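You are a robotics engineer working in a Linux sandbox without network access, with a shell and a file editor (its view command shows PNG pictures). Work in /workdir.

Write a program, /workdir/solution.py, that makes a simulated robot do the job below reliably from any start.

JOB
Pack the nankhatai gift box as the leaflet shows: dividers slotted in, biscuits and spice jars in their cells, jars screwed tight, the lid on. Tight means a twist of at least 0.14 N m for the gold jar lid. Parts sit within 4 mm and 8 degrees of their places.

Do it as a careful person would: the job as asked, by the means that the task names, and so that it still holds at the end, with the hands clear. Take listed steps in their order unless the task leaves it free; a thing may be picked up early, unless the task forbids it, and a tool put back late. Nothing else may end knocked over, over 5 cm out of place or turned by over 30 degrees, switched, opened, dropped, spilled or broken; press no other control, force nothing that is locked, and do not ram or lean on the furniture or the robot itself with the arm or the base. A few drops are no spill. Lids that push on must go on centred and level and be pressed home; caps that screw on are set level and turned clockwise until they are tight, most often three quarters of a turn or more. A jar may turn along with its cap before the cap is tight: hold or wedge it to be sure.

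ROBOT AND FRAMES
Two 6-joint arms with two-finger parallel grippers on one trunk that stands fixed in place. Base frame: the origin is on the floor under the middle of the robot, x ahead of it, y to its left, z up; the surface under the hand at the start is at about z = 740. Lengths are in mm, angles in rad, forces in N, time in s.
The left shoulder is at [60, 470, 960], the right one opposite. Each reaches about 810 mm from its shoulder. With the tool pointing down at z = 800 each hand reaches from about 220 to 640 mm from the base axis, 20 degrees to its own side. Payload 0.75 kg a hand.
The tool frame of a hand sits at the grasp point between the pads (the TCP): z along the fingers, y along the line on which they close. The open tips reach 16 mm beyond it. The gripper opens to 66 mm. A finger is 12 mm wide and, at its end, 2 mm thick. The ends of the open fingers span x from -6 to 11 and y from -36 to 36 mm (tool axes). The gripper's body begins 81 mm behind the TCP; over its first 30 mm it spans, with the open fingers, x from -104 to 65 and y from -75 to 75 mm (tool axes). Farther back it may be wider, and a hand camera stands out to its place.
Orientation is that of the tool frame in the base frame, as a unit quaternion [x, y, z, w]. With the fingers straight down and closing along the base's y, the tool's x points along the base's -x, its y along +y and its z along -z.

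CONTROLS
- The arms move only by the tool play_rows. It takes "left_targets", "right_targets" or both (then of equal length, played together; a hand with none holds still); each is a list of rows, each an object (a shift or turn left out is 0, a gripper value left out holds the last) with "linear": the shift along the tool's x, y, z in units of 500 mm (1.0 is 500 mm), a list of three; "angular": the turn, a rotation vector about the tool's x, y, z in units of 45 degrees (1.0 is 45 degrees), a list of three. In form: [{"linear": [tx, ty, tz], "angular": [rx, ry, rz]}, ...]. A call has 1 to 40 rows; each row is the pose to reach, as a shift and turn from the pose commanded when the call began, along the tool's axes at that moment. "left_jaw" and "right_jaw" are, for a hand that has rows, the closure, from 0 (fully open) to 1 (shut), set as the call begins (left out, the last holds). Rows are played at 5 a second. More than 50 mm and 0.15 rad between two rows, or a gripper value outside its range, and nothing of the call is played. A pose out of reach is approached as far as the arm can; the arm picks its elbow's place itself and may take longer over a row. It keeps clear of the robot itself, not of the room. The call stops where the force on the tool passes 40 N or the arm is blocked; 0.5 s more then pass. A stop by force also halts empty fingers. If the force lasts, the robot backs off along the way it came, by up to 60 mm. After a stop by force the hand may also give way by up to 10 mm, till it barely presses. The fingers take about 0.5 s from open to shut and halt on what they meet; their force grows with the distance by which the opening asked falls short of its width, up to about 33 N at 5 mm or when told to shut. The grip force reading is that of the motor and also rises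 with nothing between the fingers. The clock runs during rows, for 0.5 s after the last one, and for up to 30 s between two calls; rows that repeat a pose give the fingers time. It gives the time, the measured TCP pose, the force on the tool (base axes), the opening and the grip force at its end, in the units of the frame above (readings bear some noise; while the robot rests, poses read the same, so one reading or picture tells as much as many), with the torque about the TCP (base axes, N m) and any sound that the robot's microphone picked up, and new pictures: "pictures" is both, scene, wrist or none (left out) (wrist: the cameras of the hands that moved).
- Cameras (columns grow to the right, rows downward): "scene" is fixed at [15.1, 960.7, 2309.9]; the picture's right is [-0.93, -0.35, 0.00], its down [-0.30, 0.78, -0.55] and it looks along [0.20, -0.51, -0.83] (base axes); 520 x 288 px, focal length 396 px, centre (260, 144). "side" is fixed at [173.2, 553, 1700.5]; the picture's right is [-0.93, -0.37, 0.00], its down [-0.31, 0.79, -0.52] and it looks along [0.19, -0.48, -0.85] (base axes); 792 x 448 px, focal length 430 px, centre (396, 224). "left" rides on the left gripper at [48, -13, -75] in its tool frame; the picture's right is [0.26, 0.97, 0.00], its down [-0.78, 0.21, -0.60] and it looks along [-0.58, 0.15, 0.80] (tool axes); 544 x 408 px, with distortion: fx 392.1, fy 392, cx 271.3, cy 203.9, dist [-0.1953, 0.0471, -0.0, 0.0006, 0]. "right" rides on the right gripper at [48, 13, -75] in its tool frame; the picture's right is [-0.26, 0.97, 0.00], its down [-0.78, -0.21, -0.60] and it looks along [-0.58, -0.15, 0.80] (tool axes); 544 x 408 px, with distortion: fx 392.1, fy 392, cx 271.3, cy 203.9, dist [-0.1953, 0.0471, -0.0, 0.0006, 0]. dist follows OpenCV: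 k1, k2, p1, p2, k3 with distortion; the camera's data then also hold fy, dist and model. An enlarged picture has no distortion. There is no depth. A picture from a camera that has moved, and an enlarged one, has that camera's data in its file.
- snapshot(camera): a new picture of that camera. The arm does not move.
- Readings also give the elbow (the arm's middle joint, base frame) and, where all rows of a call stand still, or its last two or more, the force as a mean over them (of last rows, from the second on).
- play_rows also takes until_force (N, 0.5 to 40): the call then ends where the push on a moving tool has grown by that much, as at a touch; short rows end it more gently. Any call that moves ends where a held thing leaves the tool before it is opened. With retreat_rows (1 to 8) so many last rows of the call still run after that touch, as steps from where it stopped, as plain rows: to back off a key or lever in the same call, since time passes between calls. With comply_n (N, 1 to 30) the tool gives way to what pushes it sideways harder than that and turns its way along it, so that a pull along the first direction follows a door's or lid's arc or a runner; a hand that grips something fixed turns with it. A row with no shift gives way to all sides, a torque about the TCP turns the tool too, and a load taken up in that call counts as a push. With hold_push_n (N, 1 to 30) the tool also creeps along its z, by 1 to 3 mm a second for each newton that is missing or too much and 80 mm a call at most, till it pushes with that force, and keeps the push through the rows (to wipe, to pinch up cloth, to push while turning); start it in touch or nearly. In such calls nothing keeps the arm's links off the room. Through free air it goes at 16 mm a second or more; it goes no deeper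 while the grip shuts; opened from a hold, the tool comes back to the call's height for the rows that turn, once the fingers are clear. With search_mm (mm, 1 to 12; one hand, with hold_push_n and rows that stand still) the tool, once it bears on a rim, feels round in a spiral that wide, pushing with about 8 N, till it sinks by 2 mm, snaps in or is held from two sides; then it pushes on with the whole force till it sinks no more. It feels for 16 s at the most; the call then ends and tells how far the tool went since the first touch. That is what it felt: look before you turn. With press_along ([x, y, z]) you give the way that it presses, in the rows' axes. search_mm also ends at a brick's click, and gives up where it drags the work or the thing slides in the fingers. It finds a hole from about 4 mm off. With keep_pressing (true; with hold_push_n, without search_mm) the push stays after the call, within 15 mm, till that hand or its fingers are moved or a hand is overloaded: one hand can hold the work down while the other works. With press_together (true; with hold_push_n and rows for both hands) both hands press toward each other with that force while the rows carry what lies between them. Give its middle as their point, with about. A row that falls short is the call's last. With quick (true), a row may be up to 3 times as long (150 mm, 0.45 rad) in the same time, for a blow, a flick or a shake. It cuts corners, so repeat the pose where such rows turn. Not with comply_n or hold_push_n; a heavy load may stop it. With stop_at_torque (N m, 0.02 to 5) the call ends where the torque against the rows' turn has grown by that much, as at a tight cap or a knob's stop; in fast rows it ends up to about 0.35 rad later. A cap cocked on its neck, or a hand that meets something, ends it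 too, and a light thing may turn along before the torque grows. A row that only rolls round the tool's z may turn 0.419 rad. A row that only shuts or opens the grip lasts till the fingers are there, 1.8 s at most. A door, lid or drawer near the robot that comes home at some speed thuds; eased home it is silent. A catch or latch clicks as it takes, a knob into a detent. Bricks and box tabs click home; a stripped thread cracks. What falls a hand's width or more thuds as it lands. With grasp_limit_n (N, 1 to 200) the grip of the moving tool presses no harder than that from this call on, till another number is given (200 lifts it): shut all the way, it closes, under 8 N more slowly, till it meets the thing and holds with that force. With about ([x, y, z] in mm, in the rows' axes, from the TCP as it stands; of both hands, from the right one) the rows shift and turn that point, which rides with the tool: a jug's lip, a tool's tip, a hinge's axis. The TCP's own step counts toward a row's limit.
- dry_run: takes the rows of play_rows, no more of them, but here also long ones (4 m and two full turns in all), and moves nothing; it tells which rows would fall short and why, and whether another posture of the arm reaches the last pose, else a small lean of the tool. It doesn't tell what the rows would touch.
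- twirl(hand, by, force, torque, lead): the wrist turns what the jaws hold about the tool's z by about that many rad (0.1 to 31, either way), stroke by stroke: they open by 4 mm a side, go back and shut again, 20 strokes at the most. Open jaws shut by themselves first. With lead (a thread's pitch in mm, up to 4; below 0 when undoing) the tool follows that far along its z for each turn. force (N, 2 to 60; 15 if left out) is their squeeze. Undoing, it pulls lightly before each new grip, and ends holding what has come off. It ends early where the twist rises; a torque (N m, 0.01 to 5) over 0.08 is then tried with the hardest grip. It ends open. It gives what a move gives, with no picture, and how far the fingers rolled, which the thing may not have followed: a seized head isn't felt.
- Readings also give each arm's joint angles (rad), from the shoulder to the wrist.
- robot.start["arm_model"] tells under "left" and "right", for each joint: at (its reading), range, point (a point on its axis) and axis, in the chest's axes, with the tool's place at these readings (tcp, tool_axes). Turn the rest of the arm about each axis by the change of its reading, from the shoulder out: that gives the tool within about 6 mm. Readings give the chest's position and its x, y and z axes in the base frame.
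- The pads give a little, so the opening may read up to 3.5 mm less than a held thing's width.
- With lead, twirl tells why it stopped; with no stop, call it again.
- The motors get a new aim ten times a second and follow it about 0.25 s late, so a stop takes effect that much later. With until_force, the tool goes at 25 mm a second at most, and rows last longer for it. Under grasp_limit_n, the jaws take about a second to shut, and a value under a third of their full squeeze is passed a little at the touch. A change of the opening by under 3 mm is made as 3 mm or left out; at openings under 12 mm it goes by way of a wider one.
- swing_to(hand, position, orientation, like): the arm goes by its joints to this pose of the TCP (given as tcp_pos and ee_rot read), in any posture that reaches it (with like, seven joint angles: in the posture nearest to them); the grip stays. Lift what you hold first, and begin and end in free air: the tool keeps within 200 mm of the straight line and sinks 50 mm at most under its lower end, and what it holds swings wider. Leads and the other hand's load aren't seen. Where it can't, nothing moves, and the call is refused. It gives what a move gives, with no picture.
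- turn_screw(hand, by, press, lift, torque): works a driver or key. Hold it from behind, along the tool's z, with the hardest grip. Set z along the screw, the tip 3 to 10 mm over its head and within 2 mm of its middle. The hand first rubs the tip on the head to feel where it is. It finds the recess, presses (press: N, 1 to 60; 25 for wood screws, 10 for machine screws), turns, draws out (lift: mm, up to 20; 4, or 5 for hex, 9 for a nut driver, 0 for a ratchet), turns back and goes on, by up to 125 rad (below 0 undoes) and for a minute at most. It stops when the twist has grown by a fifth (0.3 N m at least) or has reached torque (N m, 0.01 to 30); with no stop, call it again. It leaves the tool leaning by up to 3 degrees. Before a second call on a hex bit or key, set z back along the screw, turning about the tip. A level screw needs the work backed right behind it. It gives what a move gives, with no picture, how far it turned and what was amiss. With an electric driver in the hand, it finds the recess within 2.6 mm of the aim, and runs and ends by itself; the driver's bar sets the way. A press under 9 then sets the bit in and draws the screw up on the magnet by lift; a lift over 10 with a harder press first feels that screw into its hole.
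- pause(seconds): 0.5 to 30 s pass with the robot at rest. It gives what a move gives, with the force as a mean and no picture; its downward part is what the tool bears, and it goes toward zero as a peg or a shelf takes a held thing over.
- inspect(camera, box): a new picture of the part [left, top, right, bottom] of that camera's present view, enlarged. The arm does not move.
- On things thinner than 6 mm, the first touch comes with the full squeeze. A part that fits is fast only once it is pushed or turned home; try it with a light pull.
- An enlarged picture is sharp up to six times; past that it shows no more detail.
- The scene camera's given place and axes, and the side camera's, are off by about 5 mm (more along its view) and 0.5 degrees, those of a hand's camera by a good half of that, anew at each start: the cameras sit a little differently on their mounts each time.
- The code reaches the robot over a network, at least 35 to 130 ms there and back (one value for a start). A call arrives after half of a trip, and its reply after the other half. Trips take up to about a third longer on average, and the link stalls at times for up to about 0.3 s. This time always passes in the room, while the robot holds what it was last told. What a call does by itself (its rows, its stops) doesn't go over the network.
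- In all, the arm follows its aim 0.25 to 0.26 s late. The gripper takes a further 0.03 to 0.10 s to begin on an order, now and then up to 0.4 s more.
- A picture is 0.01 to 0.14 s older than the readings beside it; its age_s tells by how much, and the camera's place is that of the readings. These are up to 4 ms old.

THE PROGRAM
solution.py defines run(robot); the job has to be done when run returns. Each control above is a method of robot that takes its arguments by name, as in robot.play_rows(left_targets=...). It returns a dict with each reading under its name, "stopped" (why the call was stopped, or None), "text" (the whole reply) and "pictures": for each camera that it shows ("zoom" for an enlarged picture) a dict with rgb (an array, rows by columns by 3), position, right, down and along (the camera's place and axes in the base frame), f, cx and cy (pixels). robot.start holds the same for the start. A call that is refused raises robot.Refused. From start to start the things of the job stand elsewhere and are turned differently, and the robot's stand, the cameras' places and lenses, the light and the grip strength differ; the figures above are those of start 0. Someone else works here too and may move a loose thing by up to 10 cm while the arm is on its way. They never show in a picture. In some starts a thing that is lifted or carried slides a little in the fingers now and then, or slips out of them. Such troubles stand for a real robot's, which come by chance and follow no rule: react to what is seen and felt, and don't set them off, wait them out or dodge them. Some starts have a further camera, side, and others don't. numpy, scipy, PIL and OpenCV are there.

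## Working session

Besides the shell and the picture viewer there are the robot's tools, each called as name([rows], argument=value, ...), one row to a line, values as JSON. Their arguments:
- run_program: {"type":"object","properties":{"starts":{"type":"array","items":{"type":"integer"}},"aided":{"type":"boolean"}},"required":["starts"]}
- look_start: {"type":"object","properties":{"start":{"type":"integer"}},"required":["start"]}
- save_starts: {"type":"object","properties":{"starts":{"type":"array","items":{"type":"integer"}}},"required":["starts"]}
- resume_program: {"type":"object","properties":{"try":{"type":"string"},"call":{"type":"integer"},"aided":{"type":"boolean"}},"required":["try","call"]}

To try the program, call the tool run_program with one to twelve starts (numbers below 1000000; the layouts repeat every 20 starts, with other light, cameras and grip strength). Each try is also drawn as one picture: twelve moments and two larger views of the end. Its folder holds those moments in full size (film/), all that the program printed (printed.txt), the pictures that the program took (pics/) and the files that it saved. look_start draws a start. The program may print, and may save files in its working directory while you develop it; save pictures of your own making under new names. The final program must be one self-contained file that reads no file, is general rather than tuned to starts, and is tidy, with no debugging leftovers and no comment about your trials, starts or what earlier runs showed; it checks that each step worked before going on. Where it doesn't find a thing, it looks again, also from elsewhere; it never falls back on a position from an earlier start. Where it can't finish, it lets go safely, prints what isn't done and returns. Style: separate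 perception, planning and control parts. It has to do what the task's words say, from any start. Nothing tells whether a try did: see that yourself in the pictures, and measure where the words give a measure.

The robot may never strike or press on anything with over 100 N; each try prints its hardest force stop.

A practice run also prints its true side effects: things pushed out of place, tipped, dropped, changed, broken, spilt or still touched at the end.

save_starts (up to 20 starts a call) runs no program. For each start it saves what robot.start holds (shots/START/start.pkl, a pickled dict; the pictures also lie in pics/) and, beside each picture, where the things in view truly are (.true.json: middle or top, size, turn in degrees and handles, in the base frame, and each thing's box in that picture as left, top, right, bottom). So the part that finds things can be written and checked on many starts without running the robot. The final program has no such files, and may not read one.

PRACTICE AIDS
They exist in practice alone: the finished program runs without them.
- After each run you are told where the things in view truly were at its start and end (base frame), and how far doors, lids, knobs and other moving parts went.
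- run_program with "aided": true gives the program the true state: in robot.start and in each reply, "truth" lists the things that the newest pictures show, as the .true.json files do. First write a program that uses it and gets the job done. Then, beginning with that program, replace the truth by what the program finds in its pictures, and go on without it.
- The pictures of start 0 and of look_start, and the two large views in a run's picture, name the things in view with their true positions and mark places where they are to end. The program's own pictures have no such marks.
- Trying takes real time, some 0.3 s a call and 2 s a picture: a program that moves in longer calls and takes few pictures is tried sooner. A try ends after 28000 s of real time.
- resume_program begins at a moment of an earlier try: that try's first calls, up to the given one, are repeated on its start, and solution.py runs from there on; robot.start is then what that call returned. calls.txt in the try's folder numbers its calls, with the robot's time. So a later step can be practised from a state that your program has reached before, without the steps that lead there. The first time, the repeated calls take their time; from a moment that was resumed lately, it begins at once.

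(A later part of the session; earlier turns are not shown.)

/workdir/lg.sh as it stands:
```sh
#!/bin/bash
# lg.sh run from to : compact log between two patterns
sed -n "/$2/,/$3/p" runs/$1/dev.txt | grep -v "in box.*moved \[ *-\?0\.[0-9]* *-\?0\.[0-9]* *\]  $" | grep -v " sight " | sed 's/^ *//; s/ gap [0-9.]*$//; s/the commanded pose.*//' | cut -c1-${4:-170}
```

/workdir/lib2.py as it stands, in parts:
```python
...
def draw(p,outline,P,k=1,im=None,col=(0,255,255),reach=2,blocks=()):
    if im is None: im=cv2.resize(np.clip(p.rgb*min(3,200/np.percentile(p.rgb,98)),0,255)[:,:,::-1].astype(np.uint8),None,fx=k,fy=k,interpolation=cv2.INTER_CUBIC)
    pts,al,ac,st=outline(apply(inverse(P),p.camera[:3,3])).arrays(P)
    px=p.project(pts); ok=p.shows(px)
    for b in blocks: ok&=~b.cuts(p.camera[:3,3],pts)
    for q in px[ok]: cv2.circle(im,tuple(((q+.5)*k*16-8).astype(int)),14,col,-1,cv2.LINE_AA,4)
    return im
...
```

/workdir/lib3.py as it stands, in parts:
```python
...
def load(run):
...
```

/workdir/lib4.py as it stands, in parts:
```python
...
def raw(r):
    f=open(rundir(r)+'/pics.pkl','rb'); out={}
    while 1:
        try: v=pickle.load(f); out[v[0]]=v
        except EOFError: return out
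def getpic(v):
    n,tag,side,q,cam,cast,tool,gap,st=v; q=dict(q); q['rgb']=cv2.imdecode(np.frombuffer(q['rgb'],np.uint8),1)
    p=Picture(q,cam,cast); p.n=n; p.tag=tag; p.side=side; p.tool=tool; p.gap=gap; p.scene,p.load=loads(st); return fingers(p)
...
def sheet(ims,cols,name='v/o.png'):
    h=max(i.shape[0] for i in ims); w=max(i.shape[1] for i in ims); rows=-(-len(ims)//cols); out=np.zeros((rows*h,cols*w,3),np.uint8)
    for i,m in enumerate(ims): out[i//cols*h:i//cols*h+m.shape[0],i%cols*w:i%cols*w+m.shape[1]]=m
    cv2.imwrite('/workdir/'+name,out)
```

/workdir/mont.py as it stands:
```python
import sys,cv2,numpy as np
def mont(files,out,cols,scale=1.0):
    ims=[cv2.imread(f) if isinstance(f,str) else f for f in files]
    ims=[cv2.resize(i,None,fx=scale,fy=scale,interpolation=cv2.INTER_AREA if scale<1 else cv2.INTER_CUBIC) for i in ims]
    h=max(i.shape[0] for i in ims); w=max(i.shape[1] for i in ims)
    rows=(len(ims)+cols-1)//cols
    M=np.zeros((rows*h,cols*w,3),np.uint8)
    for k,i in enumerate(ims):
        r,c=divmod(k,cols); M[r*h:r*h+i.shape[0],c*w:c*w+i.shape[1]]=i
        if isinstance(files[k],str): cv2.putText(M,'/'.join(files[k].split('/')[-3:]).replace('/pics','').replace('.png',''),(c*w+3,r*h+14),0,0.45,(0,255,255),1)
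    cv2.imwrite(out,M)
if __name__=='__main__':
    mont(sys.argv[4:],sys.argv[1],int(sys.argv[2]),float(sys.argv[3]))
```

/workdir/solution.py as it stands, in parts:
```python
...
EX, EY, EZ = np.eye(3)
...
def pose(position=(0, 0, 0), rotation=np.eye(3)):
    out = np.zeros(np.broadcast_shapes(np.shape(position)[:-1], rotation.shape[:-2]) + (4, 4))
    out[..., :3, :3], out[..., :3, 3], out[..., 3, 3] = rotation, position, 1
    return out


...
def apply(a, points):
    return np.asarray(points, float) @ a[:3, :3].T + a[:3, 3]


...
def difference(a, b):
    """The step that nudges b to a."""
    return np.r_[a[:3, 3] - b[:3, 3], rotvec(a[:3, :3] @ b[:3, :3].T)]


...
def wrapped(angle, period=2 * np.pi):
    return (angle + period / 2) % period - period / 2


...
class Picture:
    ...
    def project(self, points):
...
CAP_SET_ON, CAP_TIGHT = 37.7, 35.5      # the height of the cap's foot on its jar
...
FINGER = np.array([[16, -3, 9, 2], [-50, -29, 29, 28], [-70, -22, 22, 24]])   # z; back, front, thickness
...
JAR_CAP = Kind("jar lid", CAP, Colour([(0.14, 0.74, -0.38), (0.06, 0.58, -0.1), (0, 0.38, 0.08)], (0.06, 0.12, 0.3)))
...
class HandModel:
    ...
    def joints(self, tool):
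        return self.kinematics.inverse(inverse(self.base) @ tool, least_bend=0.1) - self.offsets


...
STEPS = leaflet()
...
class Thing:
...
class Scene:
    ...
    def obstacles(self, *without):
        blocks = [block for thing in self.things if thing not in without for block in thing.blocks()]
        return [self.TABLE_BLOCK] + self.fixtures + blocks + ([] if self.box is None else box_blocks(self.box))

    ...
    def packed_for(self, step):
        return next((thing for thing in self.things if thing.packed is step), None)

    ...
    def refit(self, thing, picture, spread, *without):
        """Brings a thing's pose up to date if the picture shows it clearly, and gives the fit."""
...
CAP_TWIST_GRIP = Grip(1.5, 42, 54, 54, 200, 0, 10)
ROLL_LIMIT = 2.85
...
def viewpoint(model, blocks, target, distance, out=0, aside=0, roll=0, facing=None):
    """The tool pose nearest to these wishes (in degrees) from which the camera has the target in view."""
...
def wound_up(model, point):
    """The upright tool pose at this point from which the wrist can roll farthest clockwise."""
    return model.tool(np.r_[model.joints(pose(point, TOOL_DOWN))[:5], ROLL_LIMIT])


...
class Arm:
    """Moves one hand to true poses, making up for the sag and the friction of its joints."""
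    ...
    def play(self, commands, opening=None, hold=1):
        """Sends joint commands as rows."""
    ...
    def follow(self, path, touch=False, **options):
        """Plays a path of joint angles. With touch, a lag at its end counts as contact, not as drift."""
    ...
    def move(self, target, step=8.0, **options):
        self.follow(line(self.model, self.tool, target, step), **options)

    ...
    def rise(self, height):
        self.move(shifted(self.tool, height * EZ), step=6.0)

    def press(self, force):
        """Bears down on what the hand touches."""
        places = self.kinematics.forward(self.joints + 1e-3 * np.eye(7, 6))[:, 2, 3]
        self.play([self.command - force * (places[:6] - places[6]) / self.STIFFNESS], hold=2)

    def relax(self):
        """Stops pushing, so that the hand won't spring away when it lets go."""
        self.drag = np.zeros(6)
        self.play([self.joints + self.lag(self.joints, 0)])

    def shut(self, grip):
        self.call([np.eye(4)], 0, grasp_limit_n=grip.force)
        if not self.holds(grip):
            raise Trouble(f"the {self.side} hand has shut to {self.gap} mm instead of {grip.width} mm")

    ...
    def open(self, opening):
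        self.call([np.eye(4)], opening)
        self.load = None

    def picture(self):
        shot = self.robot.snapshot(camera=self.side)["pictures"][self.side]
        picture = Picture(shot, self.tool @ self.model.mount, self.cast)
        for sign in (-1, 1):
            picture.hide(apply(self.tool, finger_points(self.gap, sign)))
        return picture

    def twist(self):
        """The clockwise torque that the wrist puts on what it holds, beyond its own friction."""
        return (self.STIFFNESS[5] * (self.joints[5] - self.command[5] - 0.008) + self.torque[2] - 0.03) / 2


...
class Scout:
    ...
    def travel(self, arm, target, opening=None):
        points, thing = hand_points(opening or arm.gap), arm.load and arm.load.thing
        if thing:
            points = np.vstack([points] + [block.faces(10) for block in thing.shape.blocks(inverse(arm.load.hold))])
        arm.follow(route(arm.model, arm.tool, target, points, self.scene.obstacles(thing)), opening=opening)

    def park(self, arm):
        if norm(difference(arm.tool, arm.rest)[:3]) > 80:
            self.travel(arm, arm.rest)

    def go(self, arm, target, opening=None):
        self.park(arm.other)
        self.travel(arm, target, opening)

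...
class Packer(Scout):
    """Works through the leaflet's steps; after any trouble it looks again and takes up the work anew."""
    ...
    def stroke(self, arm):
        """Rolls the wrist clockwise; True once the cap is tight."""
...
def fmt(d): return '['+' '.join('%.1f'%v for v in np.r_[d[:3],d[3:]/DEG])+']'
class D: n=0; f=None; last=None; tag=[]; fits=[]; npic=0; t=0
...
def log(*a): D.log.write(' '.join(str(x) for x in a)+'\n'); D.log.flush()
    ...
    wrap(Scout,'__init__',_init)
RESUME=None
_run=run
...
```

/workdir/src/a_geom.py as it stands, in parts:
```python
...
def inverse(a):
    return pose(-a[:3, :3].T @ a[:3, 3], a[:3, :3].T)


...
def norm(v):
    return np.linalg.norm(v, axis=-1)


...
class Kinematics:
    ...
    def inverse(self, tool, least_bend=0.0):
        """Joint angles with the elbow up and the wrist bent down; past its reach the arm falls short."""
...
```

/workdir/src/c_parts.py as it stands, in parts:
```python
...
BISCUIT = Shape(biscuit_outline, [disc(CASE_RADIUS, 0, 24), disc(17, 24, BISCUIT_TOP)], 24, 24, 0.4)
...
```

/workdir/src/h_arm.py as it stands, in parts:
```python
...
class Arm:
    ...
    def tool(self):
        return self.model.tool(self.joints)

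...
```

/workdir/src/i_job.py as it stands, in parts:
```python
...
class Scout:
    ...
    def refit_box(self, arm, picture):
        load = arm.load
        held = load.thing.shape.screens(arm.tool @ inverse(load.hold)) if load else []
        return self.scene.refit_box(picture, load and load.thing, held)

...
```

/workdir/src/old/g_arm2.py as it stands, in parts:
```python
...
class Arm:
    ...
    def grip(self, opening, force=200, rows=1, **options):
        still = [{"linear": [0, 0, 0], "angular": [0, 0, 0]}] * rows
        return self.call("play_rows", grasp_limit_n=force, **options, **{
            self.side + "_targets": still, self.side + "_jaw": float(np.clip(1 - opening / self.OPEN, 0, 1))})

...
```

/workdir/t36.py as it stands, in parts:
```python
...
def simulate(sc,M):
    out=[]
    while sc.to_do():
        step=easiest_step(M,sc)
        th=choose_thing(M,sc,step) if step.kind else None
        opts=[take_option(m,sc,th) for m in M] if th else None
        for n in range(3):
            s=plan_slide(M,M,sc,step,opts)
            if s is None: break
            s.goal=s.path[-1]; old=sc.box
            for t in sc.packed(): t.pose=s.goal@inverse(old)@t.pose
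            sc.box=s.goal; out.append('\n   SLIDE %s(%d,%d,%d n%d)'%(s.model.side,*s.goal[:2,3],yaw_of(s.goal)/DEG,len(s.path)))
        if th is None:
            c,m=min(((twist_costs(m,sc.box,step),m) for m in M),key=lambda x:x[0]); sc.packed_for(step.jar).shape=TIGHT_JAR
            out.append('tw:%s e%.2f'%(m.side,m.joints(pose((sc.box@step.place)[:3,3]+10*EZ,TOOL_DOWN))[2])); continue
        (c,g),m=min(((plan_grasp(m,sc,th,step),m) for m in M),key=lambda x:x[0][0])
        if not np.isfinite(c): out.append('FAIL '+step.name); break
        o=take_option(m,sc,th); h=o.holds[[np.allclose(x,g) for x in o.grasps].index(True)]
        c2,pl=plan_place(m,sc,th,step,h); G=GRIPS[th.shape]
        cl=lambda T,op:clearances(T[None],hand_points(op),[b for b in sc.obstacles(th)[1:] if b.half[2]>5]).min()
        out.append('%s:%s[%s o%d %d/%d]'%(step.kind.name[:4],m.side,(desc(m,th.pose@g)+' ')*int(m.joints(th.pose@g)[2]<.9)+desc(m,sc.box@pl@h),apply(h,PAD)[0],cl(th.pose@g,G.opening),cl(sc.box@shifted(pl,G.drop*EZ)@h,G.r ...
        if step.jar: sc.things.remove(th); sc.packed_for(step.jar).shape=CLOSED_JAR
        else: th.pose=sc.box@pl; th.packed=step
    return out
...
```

```bash
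cd /workdir; cp runs/031_start82/solution.py solution.py; sed -i "s/^RESUME=None/RESUME=('031_start82',315)/" solution.py; cat >> solution.py <<'EOF'

def _work(self):
    left,right=self.arms; sc=self.scene; robot=left.robot
    def shot(name,point):
        p=right.picture(); c=p.project(point); s=70
        box=[int(max(0,c[0]-s)),int(max(0,c[1]-s*.75)),int(min(544,c[0]+s)),int(min(408,c[1]+s*.75))]
        r=robot.inspect(camera='right',box=box); cv2.imwrite(name+'.jpg',r['pictures']['zoom']['rgb'][...,::-1])
        log(name,[(t['name'],t['centre'],t['tilt'],t['yaw'],t['foot_top_z']) for t in r.get('truth',[]) if 'jar' in t['name'] or t['name']=='gift box'])
    self.park(left)
    for k,step in ((0,STEPS[11]),(1,STEPS[10]),(2,STEPS[12])):
        jar=sc.packed_for(step.jar); P=apply(jar.pose,40*EZ); arm=left; grip=CAP_TWIST_GRIP
        self.travel(right,viewpoint(right.model,sc.obstacles(),P,230,42))
        shot('j%d_0'%k,P)
        cap = Thing(JAR_CAP, jar.pose @ pose(CAP_SET_ON * EZ))
        above = (grip.tips + FINGER[0, 0]) * EZ
        self.travel(arm, wound_up(arm.model, cap.pose[:3, 3] + above + 25 * EZ), grip.opening)
        sc.refit(cap, arm.picture(), [2.5, 2.5, 1.5, 0.01, 0.01, 0.01], jar)
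        point = cap.pose[:3, 3] + above
        for n in range(2):
            arm.move(wound_up(arm.model, point), step=6); arm.shut(grip); shot('j%d_%d1'%(k,n),P)
            arm.press(grip.press); shot('j%d_%d2'%(k,n),P); z=arm.tool
            tight=self.stroke(arm); log('after stroke',fmt(difference(arm.tool,z))); shot('j%d_%d3'%(k,n),P)
            arm.relax(); arm.open(grip.release)
            arm.follow([np.r_[arm.joints[:5], ROLL_LIMIT]])
        arm.rise(25); self.park(left); shot('j%d_9'%k,P)
Packer.work=_work
EOF
python3 -m py_compile solution.py
```

```text
(no output)
```

resume_program(try="031_start82", call=315, aided=true)

```text
start 82: the program ran to its end; ended at 618 s after 75 calls; force stops 0; side effects: none; picture: runs/032_start82/film.png
truly, at the start (base frame, mm): gift box middle [524.0, 40.0, 753.0], turned 177.0 degrees; long divider middle [480.0, 300.0, 758.0], turned -90.0 degrees; long divider middle [520.0, 300.0, 758.0], turned -90.0 degrees; short divider middle [560.0, 300.0, 758.0], turned -90.0 degrees; short divider middle [600.0, 300.0, 758.0], turned -90.0 degrees; square saffron jar middle [310.0, 452.0, 762.0], turned -90.0 degrees; square pistachio jar middle [433.0, 212.0, 770.0], turned 151.0 degrees; square clove jar middle [413.0, 289.0, 770.0], turned 18.0 degrees; cardamom biscuit case middle [388.0, -284.0, 764.0], turned 73.0 degrees; rose biscuit case middle [277.0, -144.0, 762.0], turned 40.0 degrees; cocoa biscuit case middle [342.0, -363.0, 764.0], turned 77.0 degrees; cocoa biscuit case middle [387.0, -173.0, 764.0], turned -90.0 degrees; rose biscuit case middle [445.0, -425.0, 756.0], turned 7.0 degrees; cardamom biscuit case middle [295.0, -272.0, 764.0], turned -123.0 degrees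; gift box lid middle [532.0, -255.0, 786.0], turned -90.0 degrees; gold jar lid middle [485.0, 453.0, 746.0], turned -129.0 degrees
truly, at the end (base frame, mm): gift box middle [391.0, 56.0, 753.0], turned 177.0 degrees; long divider middle [392.0, 86.0, 756.0], turned -3.0 degrees; long divider middle [389.0, 27.0, 756.0], turned -3.0 degrees; short divider middle [359.0, 58.0, 756.0], turned -93.0 degrees; short divider middle [422.0, 55.0, 757.0], turned -93.0 degrees; square saffron jar middle [332.0, 58.0, 768.0], turned 177.0 degrees; square pistachio jar middle [383.0, 52.0, 768.0], turned 87.0 degrees; square clove jar middle [458.0, 49.0, 768.0], turned -3.0 degrees; cardamom biscuit case middle [388.0, -284.0, 764.0], turned 73.0 degrees; rose biscuit case middle [277.0, -144.0, 762.0], turned 40.0 degrees; cocoa biscuit case middle [342.0, -363.0, 764.0], turned 77.0 degrees; cocoa biscuit case middle [387.0, -173.0, 764.0], turned -90.0 degrees; rose biscuit case middle [445.0, -425.0, 756.0], turned 7.0 degrees; cardamom biscuit case middle [295.0, -272.0, 764.0], turned -123.0 degrees; gift box lid middle [532.0, -255.0, 786.0], turned -90.0 degrees; gold jar lid middle [383.0, 52.0, 787.0], turned 121.0 degrees
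Giving up: the left arm stopped: stopped in row 3 (left hand): the held thing left the tool; the commanded pose is now the measured one.
Not done: 10 steps, from 'saffron jar screwed tight' on.
```

```bash
cd /workdir; cut -c1-420 runs/032_start82/dev.txt; python3 - <<'EOF'
from lib4 import *
fs=sorted(glob.glob('/workdir/runs/032_start82/j*.jpg')); ims=[]
for f in fs:
    im=cv2.imread(f); im=cv2.resize(im,(400,300)); cv2.putText(im,f[-9:-4],(5,20),0,.7,(0,255,255),2); ims.append(im)
sheet(ims,4)
EOF
```

```text
   !! 319 None ['3.67 times; it has an f, cx and cy of its own']
j0_0 [('gift box', [391.0, 67.0, 753.0], 0, 179.0, [740.0, 767.0]), ('square saffron jar', [332.0, 66.0, 768.0], 0, 179.0, [746.0, 790.0]), ('square pistachio jar', [394.0, 65.0, 768.0], 0, 93.0, [746.0, 790.0]), ('square clove jar', [458.0, 61.0, 768.0], 0, -1.0, [746.0, 790.0]), ('gold jar lid', [394.0, 65.0, 790.0], 0, 130.0, [784.0, 796.0])]
  p89 refit jar lid 40/51 [1.3 -1.4 3.9 0.1 0.3 -0.0] 
     shut c323 40.6 [0.3 0.0 0.1 0.0 -0.2 0.0]
   !! 325 None ['3.66 times; it has an f, cx and cy of its own']
j0_01 [('gift box', [391.0, 67.0, 753.0], 0, 179.0, [740.0, 767.0]), ('square saffron jar', [332.0, 66.0, 768.0], 0, 179.0, [746.0, 790.0]), ('square pistachio jar', [397.0, 66.0, 768.0], 0, 92.0, [746.0, 790.0]), ('square clove jar', [458.0, 61.0, 768.0], 0, -1.0, [746.0, 790.0]), ('gold jar lid', [397.0, 65.0, 790.0], 0, 129.0, [784.0, 797.0])]
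     press 10 [-0.2 0.5 -3.7 0.0 0.3 0.4] [1.9, -2.4, 11.7]
   !! 328 None ['3.66 times; it has an f, cx and cy of its own']
j0_02 [('gift box', [391.0, 67.0, 753.0], 0, 179.0, [740.0, 767.0]), ('square saffron jar', [332.0, 66.0, 768.0], 0, 179.0, [746.0, 790.0]), ('square pistachio jar', [397.0, 66.0, 768.0], 0, 92.0, [746.0, 790.0]), ('square clove jar', [458.0, 61.0, 768.0], 0, -1.0, [746.0, 790.0]), ('gold jar lid', [397.0, 66.0, 790.0], 0, 126.0, [784.0, 796.0])]
     stroke True 2.61:7/2 2.35:3/5 2.11:7/5 1.86:8/6 1.61:7/5 1.36:7/10 1.11:10/3 0.86:8/3 0.61:10/10 0.36:6/2 0.11:5/6 -0.14:7/10 -0.38:17/11 -0.44:17/13 -0.49:26/20 -0.55:26/28 -0.61:28/26 -0.67:33/28 -0.73:29/34
after stroke [-1.7 3.1 -3.7 2.3 -1.7 154.8]
   !! 349 None ['3.66 times; it has an f, cx and cy of its own']
j0_03 [('gift box', [391.0, 67.0, 753.0], 0, 179.0, [740.0, 767.0]), ('square saffron jar', [332.0, 66.0, 768.0], 0, 179.0, [746.0, 790.0]), ('square pistachio jar', [395.0, 67.0, 768.0], 1, 74.0, [746.0, 791.0]), ('square clove jar', [458.0, 61.0, 768.0], 0, -1.0, [746.0, 790.0]), ('gold jar lid', [395.0, 67.0, 789.0], 1, -80.0, [782.0, 796.0])]
     shut c354 40.6 [-0.5 -0.4 -0.0 -0.1 -0.1 -0.1]
   !! 356 None ['3.66 times; it has an f, cx and cy of its own']
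j0_11 [('gift box', [391.0, 67.0, 753.0], 0, 179.0, [740.0, 767.0]), ('square saffron jar', [332.0, 66.0, 768.0], 0, 179.0, [746.0, 790.0]), ('square pistachio jar', [395.0, 66.0, 768.0], 0, 78.0, [746.0, 790.0]), ('square clove jar', [458.0, 61.0, 768.0], 0, -1.0, [746.0, 790.0]), ('gold jar lid', [395.0, 66.0, 789.0], 0, -76.0, [782.0, 795.0])]
     press 10 [-1.3 1.8 -0.5 0.2 0.1 -0.2] [2.1, -2.8, 6.5]
   !! 359 None ['3.66 times; it has an f, cx and cy of its own']
j0_12 [('gift box', [391.0, 67.0, 753.0], 0, 179.0, [740.0, 767.0]), ('square saffron jar', [332.0, 66.0, 768.0], 0, 179.0, [746.0, 790.0]), ('square pistachio jar', [394.0, 67.0, 768.0], 0, 77.0, [746.0, 790.0]), ('square clove jar', [458.0, 61.0, 768.0], 0, -1.0, [746.0, 790.0]), ('gold jar lid', [394.0, 67.0, 788.0], 0, -76.0, [782.0, 795.0])]
   !! 388 stopped in row 3 (left hand): the held thing left the tool; the commanded pose is now the measured one ['stopped in row 3 (left hand): the held thing left the tool; the commanded pose is now the measured one']
*** Giving up: the left arm stopped: stopped in row 3 (left hand): the held thing left the tool; the commanded pose is now the measured one.
*** Not done: 10 steps, from 'saffron jar screwed tight' on.
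END calls 390 pics 94 t 618 real 192
```

View /workdir/v/o.png

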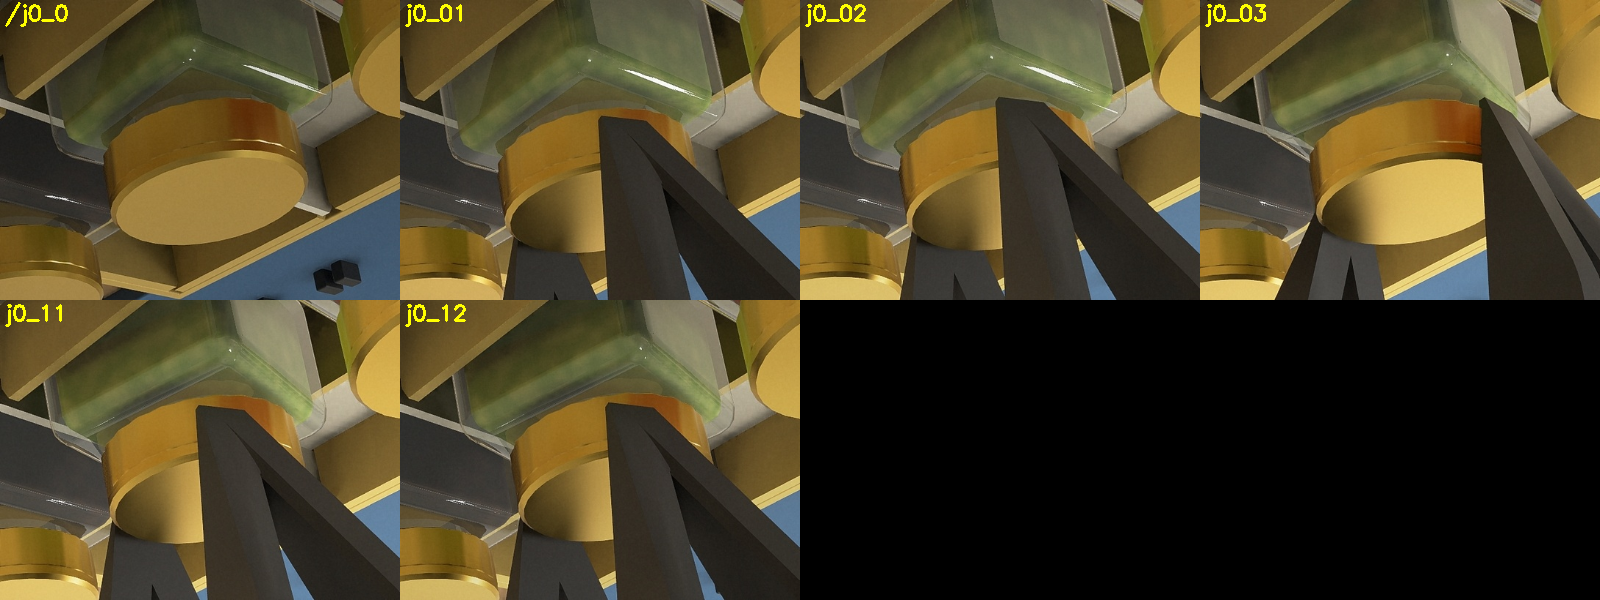

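```bash
cd /workdir; cat > x1.sh <<'XEOF'
#!/bin/bash
# x1.sh press tips
cp runs/031_start82/solution.py solution.py; sed -i "s/^RESUME=None/RESUME=('031_start82',315)/" solution.py; cat >> solution.py <<EOF

def _work(self):
    left,right=self.arms; sc=self.scene; robot=left.robot
    def T(name): return next(t for t in D.last['truth'] if t['name']==name)
    def row(z):
        b,j,c=T('gift box'),T('square pistachio jar'),T('gold jar lid'); a=left
        log('q %.2f lag %.0f tq %.0f d'%(a.joints[5],(a.joints[5]-a.command[5])*1000,a.torque[2]*100),(a.tool-z)[:3,3],'F',D.last['left_ft_force'][2],'g',a.gap,'| box',*map(int,b['centre'][:2]),int(b['yaw']),'jar',*map(int,j['centre']),int(j['yaw']),j['tilt'],'cap',int(c['centre'][2]),int(c['yaw']-j['yaw']))
    step=STEPS[11]
    jar=sc.packed_for(step.jar); arm=left; grip=CAP_TWIST_GRIP
    cap = Thing(JAR_CAP, jar.pose @ pose(CAP_SET_ON * EZ)); z0=cap.pose[2,3]
    above = ($2 + FINGER[0, 0]) * EZ
    self.go(arm, wound_up(arm.model, cap.pose[:3, 3] + above + 25 * EZ), grip.opening)
    sc.refit(cap, arm.picture(), [2.5, 2.5, 0.1, 0.01, 0.01, 0.01], jar); robot.snapshot(camera='scene')
    point = cap.pose[:3, 3] + above
    for n in range(2):
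        arm.move(wound_up(arm.model, point), step=6); arm.shut(grip); z=arm.tool; row(z)
        if $1: arm.press($1)
        row(z); y0=T('gift box')['yaw']; t=0; hi=0
        while arm.joints[5] > -ROLL_LIMIT + 0.2 and abs(wrapped(T('gift box')['yaw']-y0,360))<5 and hi<12:
            arm.play([arm.command - (0.4 if t<0.07 else 0.08) * Arm.ROLL], hold=2); row(z); t=arm.twist(); hi+=t>0.1
        if arm.joints[5] > -ROLL_LIMIT + 0.2: break
        arm.relax(); arm.open(grip.release); point=point-2*EZ
        arm.follow([np.r_[arm.joints[:5], ROLL_LIMIT]])
    arm.relax(); arm.open(grip.release); row(z); arm.rise(25)
Packer.work=_work
EOF
python3 -m py_compile solution.py
XEOF
chmod +x x1.sh; ./x1.sh 0 5
```

```text
(no output)
```

resume_program(try="031_start82", call=315, aided=true)

```text
start 82: the program ran to its end; ended at 575 s after 34 calls; force stops 0; side effects: none; picture: runs/033_start82/film.png
truly, at the start (base frame, mm): gift box middle [524.0, 40.0, 753.0], turned 177.0 degrees; long divider middle [480.0, 300.0, 758.0], turned -90.0 degrees; long divider middle [520.0, 300.0, 758.0], turned -90.0 degrees; short divider middle [560.0, 300.0, 758.0], turned -90.0 degrees; short divider middle [600.0, 300.0, 758.0], turned -90.0 degrees; square saffron jar middle [310.0, 452.0, 762.0], turned -90.0 degrees; square pistachio jar middle [433.0, 212.0, 770.0], turned 151.0 degrees; square clove jar middle [413.0, 289.0, 770.0], turned 18.0 degrees; cardamom biscuit case middle [388.0, -284.0, 764.0], turned 73.0 degrees; rose biscuit case middle [277.0, -144.0, 762.0], turned 40.0 degrees; cocoa biscuit case middle [342.0, -363.0, 764.0], turned 77.0 degrees; cocoa biscuit case middle [387.0, -173.0, 764.0], turned -90.0 degrees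; rose biscuit case middle [445.0, -425.0, 756.0], turned 7.0 degrees; cardamom biscuit case middle [295.0, -272.0, 764.0], turned -123.0 degrees; gift box lid middle [532.0, -255.0, 786.0], turned -90.0 degrees; gold jar lid middle [485.0, 453.0, 746.0], turned -129.0 degrees
truly, at the end (base frame, mm): gift box middle [393.0, 66.0, 753.0], turned 174.0 degrees; long divider middle [396.0, 95.0, 756.0], turned -6.0 degrees; long divider middle [390.0, 37.0, 756.0], turned -6.0 degrees; short divider middle [362.0, 70.0, 756.0], turned -96.0 degrees; short divider middle [424.0, 63.0, 756.0], turned -96.0 degrees; square saffron jar middle [334.0, 70.0, 768.0], turned 174.0 degrees; square pistachio jar middle [395.0, 66.0, 768.0], turned 66.0 degrees; square clove jar middle [459.0, 54.0, 768.0], turned -6.0 degrees; cardamom biscuit case middle [388.0, -284.0, 764.0], turned 73.0 degrees; rose biscuit case middle [277.0, -144.0, 762.0], turned 40.0 degrees; cocoa biscuit case middle [342.0, -363.0, 764.0], turned 77.0 degrees; cocoa biscuit case middle [387.0, -173.0, 764.0], turned -90.0 degrees; rose biscuit case middle [445.0, -425.0, 756.0], turned 7.0 degrees; cardamom biscuit case middle [295.0, -272.0, 764.0], turned -123.0 degrees; gift box lid middle [532.0, -255.0, 786.0], turned -90.0 degrees; gold jar lid middle [395.0, 66.0, 787.0], turned 115.0 degrees
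Not done: 10 steps, from 'saffron jar screwed tight' on.
```

```bash
cd /workdir; cut -c1-150 runs/033_start82/dev.txt
```

```text
  p88 refit jar lid 31/50 [-0.1 0.5 0.1 0.5 0.3 -0.0] 
     shut c320 40.8 [-0.1 0.1 -0.3 0.0 0.0 0.2]
q 2.86 lag 1 tq -3 d [0. 0. 0.] F 4.8 g 40.8 | box 391 67 179 jar 395 65 768 93 0 cap 790 37
q 2.86 lag 1 tq -3 d [0. 0. 0.] F 4.8 g 40.8 | box 391 67 179 jar 395 65 768 93 0 cap 790 37
q 2.46 lag 5 tq 1 d [ 1.6  1.9 -0.2] F 4.0 g 40.8 | box 391 67 179 jar 396 66 768 82 0 cap 790 25
q 2.06 lag 2 tq 2 d [ 1.4  1.5 -0.4] F 5.6 g 40.8 | box 391 67 179 jar 396 66 768 81 0 cap 790 3
q 1.66 lag 3 tq 1 d [ 1.2  1.6 -0.6] F 4.6 g 40.8 | box 391 67 179 jar 396 66 768 80 0 cap 790 -19
q 1.26 lag 10 tq 9 d [-0.   1.5 -0.6] F 5.2 g 40.8 | box 391 67 179 jar 395 67 768 77 0 cap 790 -38
q 0.87 lag 15 tq 10 d [-0.5  1.1 -0.8] F 5.1 g 40.8 | box 391 67 179 jar 394 66 768 75 0 cap 789 -59
q 0.47 lag 11 tq 8 d [-0.5  1.1 -1. ] F 3.2 g 40.8 | box 391 67 179 jar 394 66 768 75 0 cap 789 -82
q 0.07 lag 14 tq 3 d [-0.5  0.9 -1.3] F 5.4 g 40.8 | box 391 67 179 jar 394 66 768 74 0 cap 789 -104
q -0.34 lag 10 tq 9 d [-0.7  0.9 -1.4] F 4.9 g 40.8 | box 391 67 179 jar 394 66 768 74 0 cap 789 -127
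q -0.73 lag 17 tq 11 d [-1.   1.1 -1.6] F 4.2 g 40.8 | box 391 67 179 jar 394 67 768 73 0 cap 789 -149
q -0.82 lag 7 tq 2 d [-1.3  1.4 -1.5] F 2.4 g 40.8 | box 391 67 179 jar 394 67 768 72 0 cap 789 -153
q -1.21 lag 18 tq 10 d [-1.3  1.1 -1.8] F 4.9 g 40.8 | box 391 67 179 jar 394 67 768 72 0 cap 788 -175
q -1.30 lag 8 tq 1 d [-1.4  1.2 -1.8] F 3.8 g 40.8 | box 391 67 179 jar 394 67 768 72 0 cap 788 -180
q -1.69 lag 13 tq 8 d [-1.4  1.2 -2. ] F 4.3 g 40.8 | box 391 67 179 jar 394 67 768 72 0 cap 788 -203
q -2.10 lag 9 tq 9 d [-1.5  1.8 -2.1] F 3.1 g 40.8 | box 391 67 179 jar 394 67 768 71 0 cap 788 -225
q -2.50 lag 8 tq 5 d [-1.3  1.6 -2.3] F 3.8 g 40.8 | box 391 67 179 jar 394 67 768 71 0 cap 788 -248
q -2.90 lag 9 tq 9 d [-1.2  1.8 -2.5] F 3.3 g 40.8 | box 391 67 179 jar 394 67 768 71 0 cap 788 89
     shut c342 40.6 [-0.1 -0.9 0.7 -0.1 -0.1 -0.1]
q 2.85 lag 1 tq 1 d [0. 0. 0.] F -0.8 g 40.6 | box 391 67 179 jar 394 67 768 71 0 cap 788 90
q 2.85 lag 1 tq 1 d [0. 0. 0.] F -0.8 g 40.6 | box 391 67 179 jar 394 67 768 71 0 cap 788 90
q 2.46 lag 11 tq 8 d [-0.1 -0.3  0.4] F -0.1 g 40.6 | box 392 67 179 jar 394 67 769 70 0 cap 788 68
q 2.07 lag 23 tq 18 d [-0.  -0.5  0.6] F 1.1 g 40.6 | box 393 66 178 jar 395 66 770 67 0 cap 789 49
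q 1.99 lag 16 tq 12 d [ 0.2 -0.3  0.8] F -0.2 g 40.6 | box 393 66 174 jar 395 66 770 63 0 cap 789 48
q 1.99 lag 0 tq -1 d [ 0.3 -0.4  1.1] F 0.2 g 53.8 | box 393 66 174 jar 395 66 768 66 0 cap 787 49
*** Not done: 10 steps, from 'saffron jar screwed tight' on.
END calls 349 pics 88 t 575 real 81
```

```bash
cd /workdir; cat > x2.sh <<'XEOF'
#!/bin/bash
cp runs/031_start82/solution.py solution.py; sed -i "s/^RESUME=None/RESUME=('031_start82',315)/" solution.py; cat >> solution.py <<EOF

def _work(self):
    left,right=self.arms; sc=self.scene; robot=left.robot
    def T(name): return next(t for t in D.last['truth'] if t['name']==name)
    def row(z):
        b,j,c=T('gift box'),T('square pistachio jar'),T('gold jar lid'); a=left
        log('q %.2f lag %.0f tq %.0f d'%(a.joints[5],(a.joints[5]-a.command[5])*1000,a.torque[2]*100),(a.tool-z)[:3,3],'F',D.last['left_ft_force'][2],'g',a.gap,D.last['left_grip_force'],'| box',*map(int,b['centre'][:2]),int(b['yaw']),'jar',*map(int,j['centre']),int(j['yaw']),j['tilt'],'cap',int(c['centre'][2]),int(c['yaw']-j['yaw']))
    step=STEPS[11]
    jar=sc.packed_for(step.jar); arm=left; grip=CAP_TWIST_GRIP
    cap = Thing(JAR_CAP, jar.pose @ pose(CAP_SET_ON * EZ)); z0=cap.pose[2,3]
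    above = (5 + FINGER[0, 0]) * EZ
    self.go(arm, wound_up(arm.model, cap.pose[:3, 3] + above + 25 * EZ), grip.opening)
    sc.refit(cap, arm.picture(), [2.5, 2.5, 0.1, 0.01, 0.01, 0.01], jar); robot.snapshot(camera='scene')
    point = cap.pose[:3, 3] + above
    arm.move(wound_up(arm.model, point), step=6); arm.shut(grip); z=arm.tool; row(z)
    for k in range(8): arm.press(2); row(z)
    arm.relax(); arm.open(grip.release); arm.rise(6)
    arm.move(wound_up(arm.model, point), step=6); arm.shut(grip); z=arm.tool; row(z)
    arm.follow([arm.joints-5.3*Arm.ROLL],touch=True); row(z)
    arm.relax(); arm.open(grip.release); point=point-2*EZ
    for P in (5,8):
        arm.follow([np.r_[arm.joints[:5], ROLL_LIMIT]]); arm.rise(6)
        arm.move(wound_up(arm.model, point), step=6); arm.shut(grip); z=arm.tool; row(z); arm.press(P); row(z)
        y0=T('gift box')['yaw']; t=0; hi=0
        while arm.joints[5] > -ROLL_LIMIT + 0.2 and abs(wrapped(T('gift box')['yaw']-y0,360))<5 and hi<8:
            arm.play([arm.command - (0.2 if t<0.05 else 0.06) * Arm.ROLL], hold=2); row(z); t=arm.twist(); hi+=t>0.1
        arm.relax(); arm.open(grip.release); row(z)
    arm.rise(25)
Packer.work=_work
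EOF
python3 -m py_compile solution.py
XEOF
chmod +x x2.sh; ./x2.sh
```

```text
(no output)
```

resume_program(try="031_start82", call=315, aided=true)

```text
start 82: the program ran to its end; ended at 600 s after 52 calls; force stops 0; side effects: none; picture: runs/034_start82/film.png
truly, at the start (base frame, mm): gift box middle [524.0, 40.0, 753.0], turned 177.0 degrees; long divider middle [480.0, 300.0, 758.0], turned -90.0 degrees; long divider middle [520.0, 300.0, 758.0], turned -90.0 degrees; short divider middle [560.0, 300.0, 758.0], turned -90.0 degrees; short divider middle [600.0, 300.0, 758.0], turned -90.0 degrees; square saffron jar middle [310.0, 452.0, 762.0], turned -90.0 degrees; square pistachio jar middle [433.0, 212.0, 770.0], turned 151.0 degrees; square clove jar middle [413.0, 289.0, 770.0], turned 18.0 degrees; cardamom biscuit case middle [388.0, -284.0, 764.0], turned 73.0 degrees; rose biscuit case middle [277.0, -144.0, 762.0], turned 40.0 degrees; cocoa biscuit case middle [342.0, -363.0, 764.0], turned 77.0 degrees; cocoa biscuit case middle [387.0, -173.0, 764.0], turned -90.0 degrees; rose biscuit case middle [445.0, -425.0, 756.0], turned 7.0 degrees; cardamom biscuit case middle [295.0, -272.0, 764.0], turned -123.0 degrees; gift box lid middle [532.0, -255.0, 786.0], turned -90.0 degrees; gold jar lid middle [485.0, 453.0, 746.0], turned -129.0 degrees
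truly, at the end (base frame, mm): gift box middle [394.0, 66.0, 753.0], turned 170.0 degrees; long divider middle [399.0, 95.0, 756.0], turned -10.0 degrees; long divider middle [389.0, 37.0, 756.0], turned -10.0 degrees; short divider middle [363.0, 71.0, 756.0], turned -100.0 degrees; short divider middle [426.0, 61.0, 756.0], turned -100.0 degrees; square saffron jar middle [337.0, 74.0, 768.0], turned 170.0 degrees; square pistachio jar middle [393.0, 66.0, 768.0], turned 62.0 degrees; square clove jar middle [459.0, 51.0, 768.0], turned -10.0 degrees; cardamom biscuit case middle [388.0, -284.0, 764.0], turned 73.0 degrees; rose biscuit case middle [277.0, -144.0, 762.0], turned 40.0 degrees; cocoa biscuit case middle [342.0, -363.0, 764.0], turned 77.0 degrees; cocoa biscuit case middle [387.0, -173.0, 764.0], turned -90.0 degrees; rose biscuit case middle [445.0, -425.0, 756.0], turned 7.0 degrees; cardamom biscuit case middle [295.0, -272.0, 764.0], turned -123.0 degrees; gift box lid middle [532.0, -255.0, 786.0], turned -90.0 degrees; gold jar lid middle [393.0, 66.0, 787.0], turned 96.0 degrees
Not done: 10 steps, from 'saffron jar screwed tight' on.
```

```bash
cd /workdir; grep -v "^   " runs/034_start82/dev.txt | cut -c1-150 
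```

```text
  p88 refit jar lid 29/50 [-0.0 0.3 0.0 0.4 0.2 0.0] 
q 2.85 lag 2 tq -1 d [0. 0. 0.] F 4.9 g 40.8 23.1 | box 391 67 179 jar 395 65 768 93 0 cap 790 37
q 2.85 lag 3 tq 1 d [ 0.1 -0.2 -0.2] F 7.5 g 40.8 23.0 | box 391 67 179 jar 395 64 768 93 0 cap 790 36
q 2.85 lag 1 tq -2 d [-0.3  0.4 -0.3] F 10.0 g 40.8 22.3 | box 391 67 179 jar 395 65 768 93 0 cap 790 36
q 2.85 lag 1 tq 5 d [-0.4  0.3 -1.5] F 11.4 g 40.8 23.0 | box 391 67 179 jar 395 65 768 93 0 cap 790 35
q 2.85 lag 2 tq 1 d [-1.   1.4 -4.6] F 12.0 g 39.8 20.5 | box 391 67 179 jar 394 66 768 92 0 cap 790 33
q 2.85 lag -4 tq 7 d [-1.   1.4 -4.8] F 15.5 g 39.8 21.0 | box 391 67 179 jar 394 66 768 91 0 cap 790 34
q 2.85 lag -2 tq 2 d [-1.2  1.6 -5.5] F 17.3 g 39.8 20.8 | box 391 67 179 jar 394 66 768 91 0 cap 790 34
q 2.85 lag -5 tq -1 d [-1.6  2.4 -8. ] F 20.7 g 39.8 20.7 | box 391 68 179 jar 393 66 768 91 0 cap 790 33
q 2.85 lag -4 tq 1 d [-2.   2.9 -8. ] F 20.6 g 39.8 19.9 | box 391 68 179 jar 393 67 768 91 0 cap 790 33
q 2.85 lag 1 tq -3 d [0. 0. 0.] F -0.3 g 40.2 22.9 | box 391 68 179 jar 393 69 768 90 0 cap 791 33
q -2.45 lag 3 tq 6 d [ 2.4 -1.2  3.6] F -2.6 g 40.0 22.6 | box 397 62 177 jar 394 63 774 68 5 cap 794 -247
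q 2.85 lag -4 tq -2 d [0. 0. 0.] F 5.4 g 40.3 22.9 | box 397 62 177 jar 397 63 768 71 0 cap 788 -247
q 2.85 lag -4 tq -2 d [-0.2 -0.1 -0.6] F 11.9 g 40.3 23.0 | box 397 62 177 jar 397 63 768 71 0 cap 788 -247
q 2.65 lag 2 tq -1 d [ 0.1 -0.1 -1.1] F 11.4 g 40.3 23.1 | box 397 62 177 jar 396 63 768 71 0 cap 788 103
q 2.46 lag 3 tq 3 d [ 0.1 -0.  -1.2] F 12.7 g 40.3 23.3 | box 397 62 177 jar 396 63 768 71 0 cap 787 91
q 2.26 lag 4 tq 0 d [ 0.3 -0.1 -1.4] F 12.3 g 40.3 22.4 | box 397 62 177 jar 396 63 768 70 0 cap 787 81
q 2.06 lag 3 tq 6 d [ 0.4 -0.3 -1.8] F 12.0 g 40.3 22.6 | box 397 62 177 jar 396 63 768 70 0 cap 787 69
q 1.86 lag 9 tq 7 d [ 0.  -0.6 -1.8] F 11.8 g 40.3 22.8 | box 397 62 177 jar 395 63 768 69 0 cap 787 59
q 1.67 lag 21 tq 21 d [-0.4 -1.3 -2.1] F 10.6 g 40.3 23.1 | box 397 62 177 jar 394 63 768 67 0 cap 787 51
q 1.62 lag 29 tq 26 d [-0.4 -1.3 -2.1] F 11.9 g 40.3 22.6 | box 397 62 177 jar 394 63 768 67 0 cap 787 48
q 1.55 lag 21 tq 22 d [-0.4 -1.4 -2.3] F 10.4 g 40.3 22.6 | box 397 62 177 jar 394 63 768 66 0 cap 787 45
q 1.51 lag 33 tq 29 d [-0.4 -1.4 -2.3] F 9.6 g 40.3 23.2 | box 397 63 177 jar 394 63 768 66 0 cap 787 43
q 1.44 lag 28 tq 35 d [-0.4 -1.4 -2.4] F 9.9 g 40.3 22.9 | box 396 63 177 jar 394 63 768 65 0 cap 787 40
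q 1.39 lag 37 tq 34 d [-0.3 -1.5 -2.5] F 10.9 g 40.3 22.9 | box 396 63 177 jar 394 63 768 65 0 cap 787 37
q 1.32 lag 32 tq 35 d [-0.4 -1.5 -2.6] F 8.4 g 40.3 23.1 | box 396 63 177 jar 394 63 768 64 0 cap 787 35
q 1.28 lag 46 tq 42 d [-0.9 -1.6 -2.6] F 8.0 g 40.5 22.7 | box 396 63 176 jar 394 63 768 64 0 cap 787 34
q 1.28 lag 3 tq 3 d [-1.  -1.2 -2.2] F 1.5 g 54.6 0.0 | box 396 64 176 jar 394 64 768 67 0 cap 787 34
q 2.86 lag 3 tq -3 d [0. 0. 0.] F 0.1 g 40.6 23.2 | box 396 64 176 jar 394 64 768 67 0 cap 787 34
q 2.85 lag 1 tq 1 d [-0.1  0.1 -0.4] F 5.6 g 40.6 22.7 | box 396 64 176 jar 394 64 768 67 0 cap 787 34
q 2.68 lag 32 tq 30 d [-1.   0.7 -0.9] F 3.1 g 40.8 22.6 | box 395 65 172 jar 393 65 768 60 0 cap 787 34
q 2.63 lag 34 tq 29 d [-1.5  1.5 -1. ] F 0.8 g 41.0 22.6 | box 395 66 170 jar 393 66 768 57 0 cap 787 35
q 2.63 lag 1 tq 1 d [-1.6  1.5 -0.8] F -1.0 g 53.9 0.1 | box 394 66 170 jar 393 66 768 62 0 cap 787 34
*** Not done: 10 steps, from 'saffron jar screwed tight' on.
END calls 367 pics 88 t 600 real 133
```

```bash
cd /workdir; ./lg.sh 031_start80 "STEP 18 " "END" 130 | grep -v "^p[0-9]* box\|shut\|locate\|resting\|refit" | awk '/^STEP/{m=0} /held/{m=1} !(/^move/ && m==0)' | head -100
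```

```text
STEP 18 cocoa biscuit in its place call 452 t 756 real 1068
p102 held 23/70 [-0.3 -0.1 0.1 -0.0 0.0 -0.0] 21/70 [-0.9 -0.1 0.7 -0.1 -1.2 -0.0] BAD
move c464 [0.5 0.2 -0.4 0.3 -0.2 0.1] e1.17 tilt 12
move c465 [0.9 1.0 1.3 0.4 -0.2 -0.1] e1.17 tilt 12
move c466 [-0.5 -0.1 -1.5 -0.1 0.3 -0.3] e1.17 tilt 12
lower True [-0.7 -0.2 1.0 -0.1 0.3 -0.3]
STEP 17 rose biscuit in its place call 471 t 790 real 1110
p106 held 38/71 [-0.1 -0.4 -0.2 -0.0 0.0 -0.0] 38/82 [-2.2 -0.4 -0.4 0.0 -6.2 0.0] 
move c482 [-1.9 -0.3 -1.6 -0.1 0.4 0.2] e1.01 tilt 12
move c483 [1.3 1.4 1.0 0.2 -0.4 0.1] e1.01 tilt 12
move c484 [-0.6 0.5 0.7 -0.0 0.1 -0.3] e1.01 tilt 12
move c485 [0.5 -0.0 0.3 0.3 -0.0 0.1] e1.03 tilt 12
move c486 [0.5 -0.5 0.2 -0.1 -0.1 -0.0] e1.02 tilt 12
lower True [0.5 -0.6 2.7 -0.1 -0.1 -0.0]
p107 in box rose biscuit 54/96 [-1.9 1.1 -1.0 -0.0 -0.0 0.1] moved [0.7 1.9]  
STEP 15 cardamom biscuit in its place call 491 t 828 real 1152
p110 held 25/72 [-0.5 -0.6 0.5 -0.0 0.0 -0.0] 27/61 [0.0 -0.6 1.0 -0.2 2.9 -0.0] BAD
move c502 [0.2 -0.5 1.1 0.1 -0.1 0.1] e1.02 tilt 12
move c503 [-0.6 -0.7 -1.1 -0.1 0.1 0.1] e1.02 tilt 12
move c504 [0.7 0.2 0.5 -0.1 -0.2 -0.2] e1.02 tilt 12
lower True [0.8 0.1 3.0 -0.1 -0.2 -0.2]
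p111 in box cardamom biscuit 47/82 [-0.1 3.6 -0.4 0.0 0.0 -0.2] moved [ 2.5 -0.2]  OFF
STEP 14 rose biscuit in its place call 511 t 867 real 1196
SLIDE left [361.   67.4] -90 -> [340. -20.] 0 21
p114 in box rose biscuit 62/94 [0.3 -0.9 -1.0 0.0 -0.0 0.1] moved [ 2.4 -2. ]  
p114 in box cardamom biscuit 59/86 [1.3 2.8 -0.4 0.0 0.0 -0.2] moved [ 1.4 -0.2]  
p114 in box cocoa biscuit 44/78 [0.9 -1.2 0.6 -0.0 -0.0 -0.2] moved [-0.4  1.1]  
!! 533 stopped in row 7 (right hand): the held thing left the tool; 
*** Trouble: the right arm stopped: stopped in row 7 (right hand): the held thing left the tool; 
p117 in box pistachio jar 63/83 [2.4 -0.3 0.0 0.0 0.0 -2.1] moved [ 1.4 -0.4]  
p117 in box rose biscuit 53/96 [0.4 0.6 -1.0 -0.0 -0.0 0.1] moved [0.1 1.5]  
p117 in box cocoa biscuit 37/90 [1.2 0.6 0.6 -0.0 -0.0 -0.2] moved [0.3 1.8]  
STEP 16 cardamom biscuit in its place call 539 t 926 real 1258
p120 held 42/71 [-0.3 -0.3 -0.5 -0.0 -0.0 -0.0] 43/77 [-1.7 -0.3 -0.6 0.0 -4.5 0.0] 
move c550 [0.5 -1.1 -0.4 0.2 -0.2 -0.2] e1.52 tilt 12
move c551 [0.1 0.0 -1.3 -0.1 0.1 0.1] e1.51 tilt 12
move c552 [0.1 0.5 0.8 -0.1 -0.2 -0.1] e1.52 tilt 12
move c553 [-0.0 -0.1 -0.2 -0.2 -0.1 0.1] e1.52 tilt 12
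lower True [0.0 -0.2 2.3 -0.2 -0.1 0.1]
p121 in box cocoa biscuit 28/73 [1.9 0.5 0.6 -0.0 -0.0 -0.2] moved [ 0.6 -0.1] BAD 
STEP 13 cocoa biscuit in its place call 558 t 958 real 1297
p124 held 29/58 [-0.4 -0.2 0.0 -0.0 0.0 -0.0] 29/58 [-1.0 -0.3 0.4 -0.1 -1.1 -0.0] 
move c569 [0.2 -0.8 -0.7 -0.1 0.0 0.0] e1.11 tilt 7
move c570 [0.0 -0.9 -0.4 -0.3 0.1 -0.1] e1.11 tilt 7
move c571 [0.2 -0.3 0.2 -0.3 0.1 -0.1] e1.11 tilt 7
lower True [0.1 -0.5 2.7 -0.3 0.1 -0.1]
p125 in box cocoa biscuit 34/67 [0.5 2.3 0.1 -0.0 0.0 -0.1] moved [0.4 2.3]  
p125 in box cardamom biscuit 40/79 [1.1 3.2 -0.4 0.0 -0.0 -0.2] moved [0.3 0.2]  OFF
p126 in box cocoa biscuit 23/73 [1.9 -0.1 0.6 -0.0 -0.0 -0.2] moved [ 0.6 -0.7] BAD 
STEP 14 rose biscuit in its place call 578 t 993 real 1347
*** Trouble: the rose biscuit is no longer where it was.
p129 in box cocoa biscuit 22/72 [1.6 0.4 0.6 -0.0 -0.0 -0.2] moved [ 0.3 -0.2] BAD 
p130 stock [('rose b', 394, -354, 745, 15)] missing []
STEP 14 rose biscuit in its place call 590 t 1009 real 1372
p133 held 29/52 [0.0 -0.4 -0.3 -0.0 -0.0 -0.0] 32/53 [-1.7 -0.6 -0.9 -0.1 -4.9 -0.0] 
move c601 [-0.7 -1.8 -4.6 -0.3 0.3 -0.1] e0.86 tilt 6
move c602 [0.7 -1.6 -2.3 -0.1 0.1 -0.1] e0.85 tilt 6
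move c603 [1.6 0.2 2.1 0.1 0.0 -0.2] e0.84 tilt 6
move c604 [1.2 1.3 2.6 0.3 -0.4 0.2] e0.85 tilt 6
move c605 [1.1 1.3 2.6 0.3 -0.4 0.1] e0.85 tilt 6
lower True [1.3 1.5 5.1 0.3 -0.4 0.1]
p134 in box cocoa biscuit 35/78 [1.0 1.7 0.6 -0.0 -0.0 -0.2] moved [-0.3  1.1]  
p134 in box rose biscuit 49/94 [4.4 3.9 -0.4 -0.0 0.0 0.1] moved [2.2 1.9]  OFF
p135 in box rose biscuit 47/91 [3.8 3.4 -0.3 0.0 -0.0 0.1] moved [-0.6 -0.5]  OFF
p136 in box rose biscuit 47/86 [3.4 3.3 -0.3 0.0 -0.0 0.1] moved [-0.4 -0.2]  OFF
*** The rose biscuit isn't in its place.
*** Not done: 2 steps, from 'rose biscuit in its place' on.
END calls 615 pics 136 t 1052 real 1434
```

```bash
cd /workdir; python3 - <<'EOF'
from lib4 import *
R=raw('031_start80'); ims=[]
def crop(p,shape,P,txt,S=36):
    c=p.project(apply(P,shape.middle*.8*EZ)); s=int(S*392/norm(p.camera[:3,3]-P[:3,3])); K=400/(2*s)
    im=draw(p,shape.outline,P,K,col=(0,255,0)); pad=400; im=cv2.copyMakeBorder(im,pad,pad,pad,pad,0)
    x,y=(c*K+pad).astype(int); im=im[max(y-200,0):y+200,max(x-200,0):x+200].copy(); cv2.putText(im,txt,(5,20),0,.6,(0,255,255),2); return im
for n in (102,106,110,124):
    p=getpic(R[n]); ims.append(crop(p,BISCUIT,p.tool@inverse(p.load.hold),str(n)))
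for n,k in ((107,'rose'),(111,'card'),(121,'cocoa'),(134,'rose'),(135,'rose'),(112,'card'),(101,'cocoa'),(105,'rose')):
    p=getpic(R[n]); sc=p.scene
    if n not in (101,105): sc.refit_box(p)
    ts=[t for t in sc.things if t.kind.name.startswith(k) and (t.packed or n in (101,105))]; t=min(ts,key=lambda t:norm(p.project(t.middle)-[272,150]))
    f=sc.refit(t,p,[1.5,1.5,.1,1e-3,1e-3,.04]); ims.append(crop(p,BISCUIT,f.pose,'%d %d/%d'%(n,f.matched,f.seen)))
sheet(ims,4)
EOF
```

```text
(no output)
```

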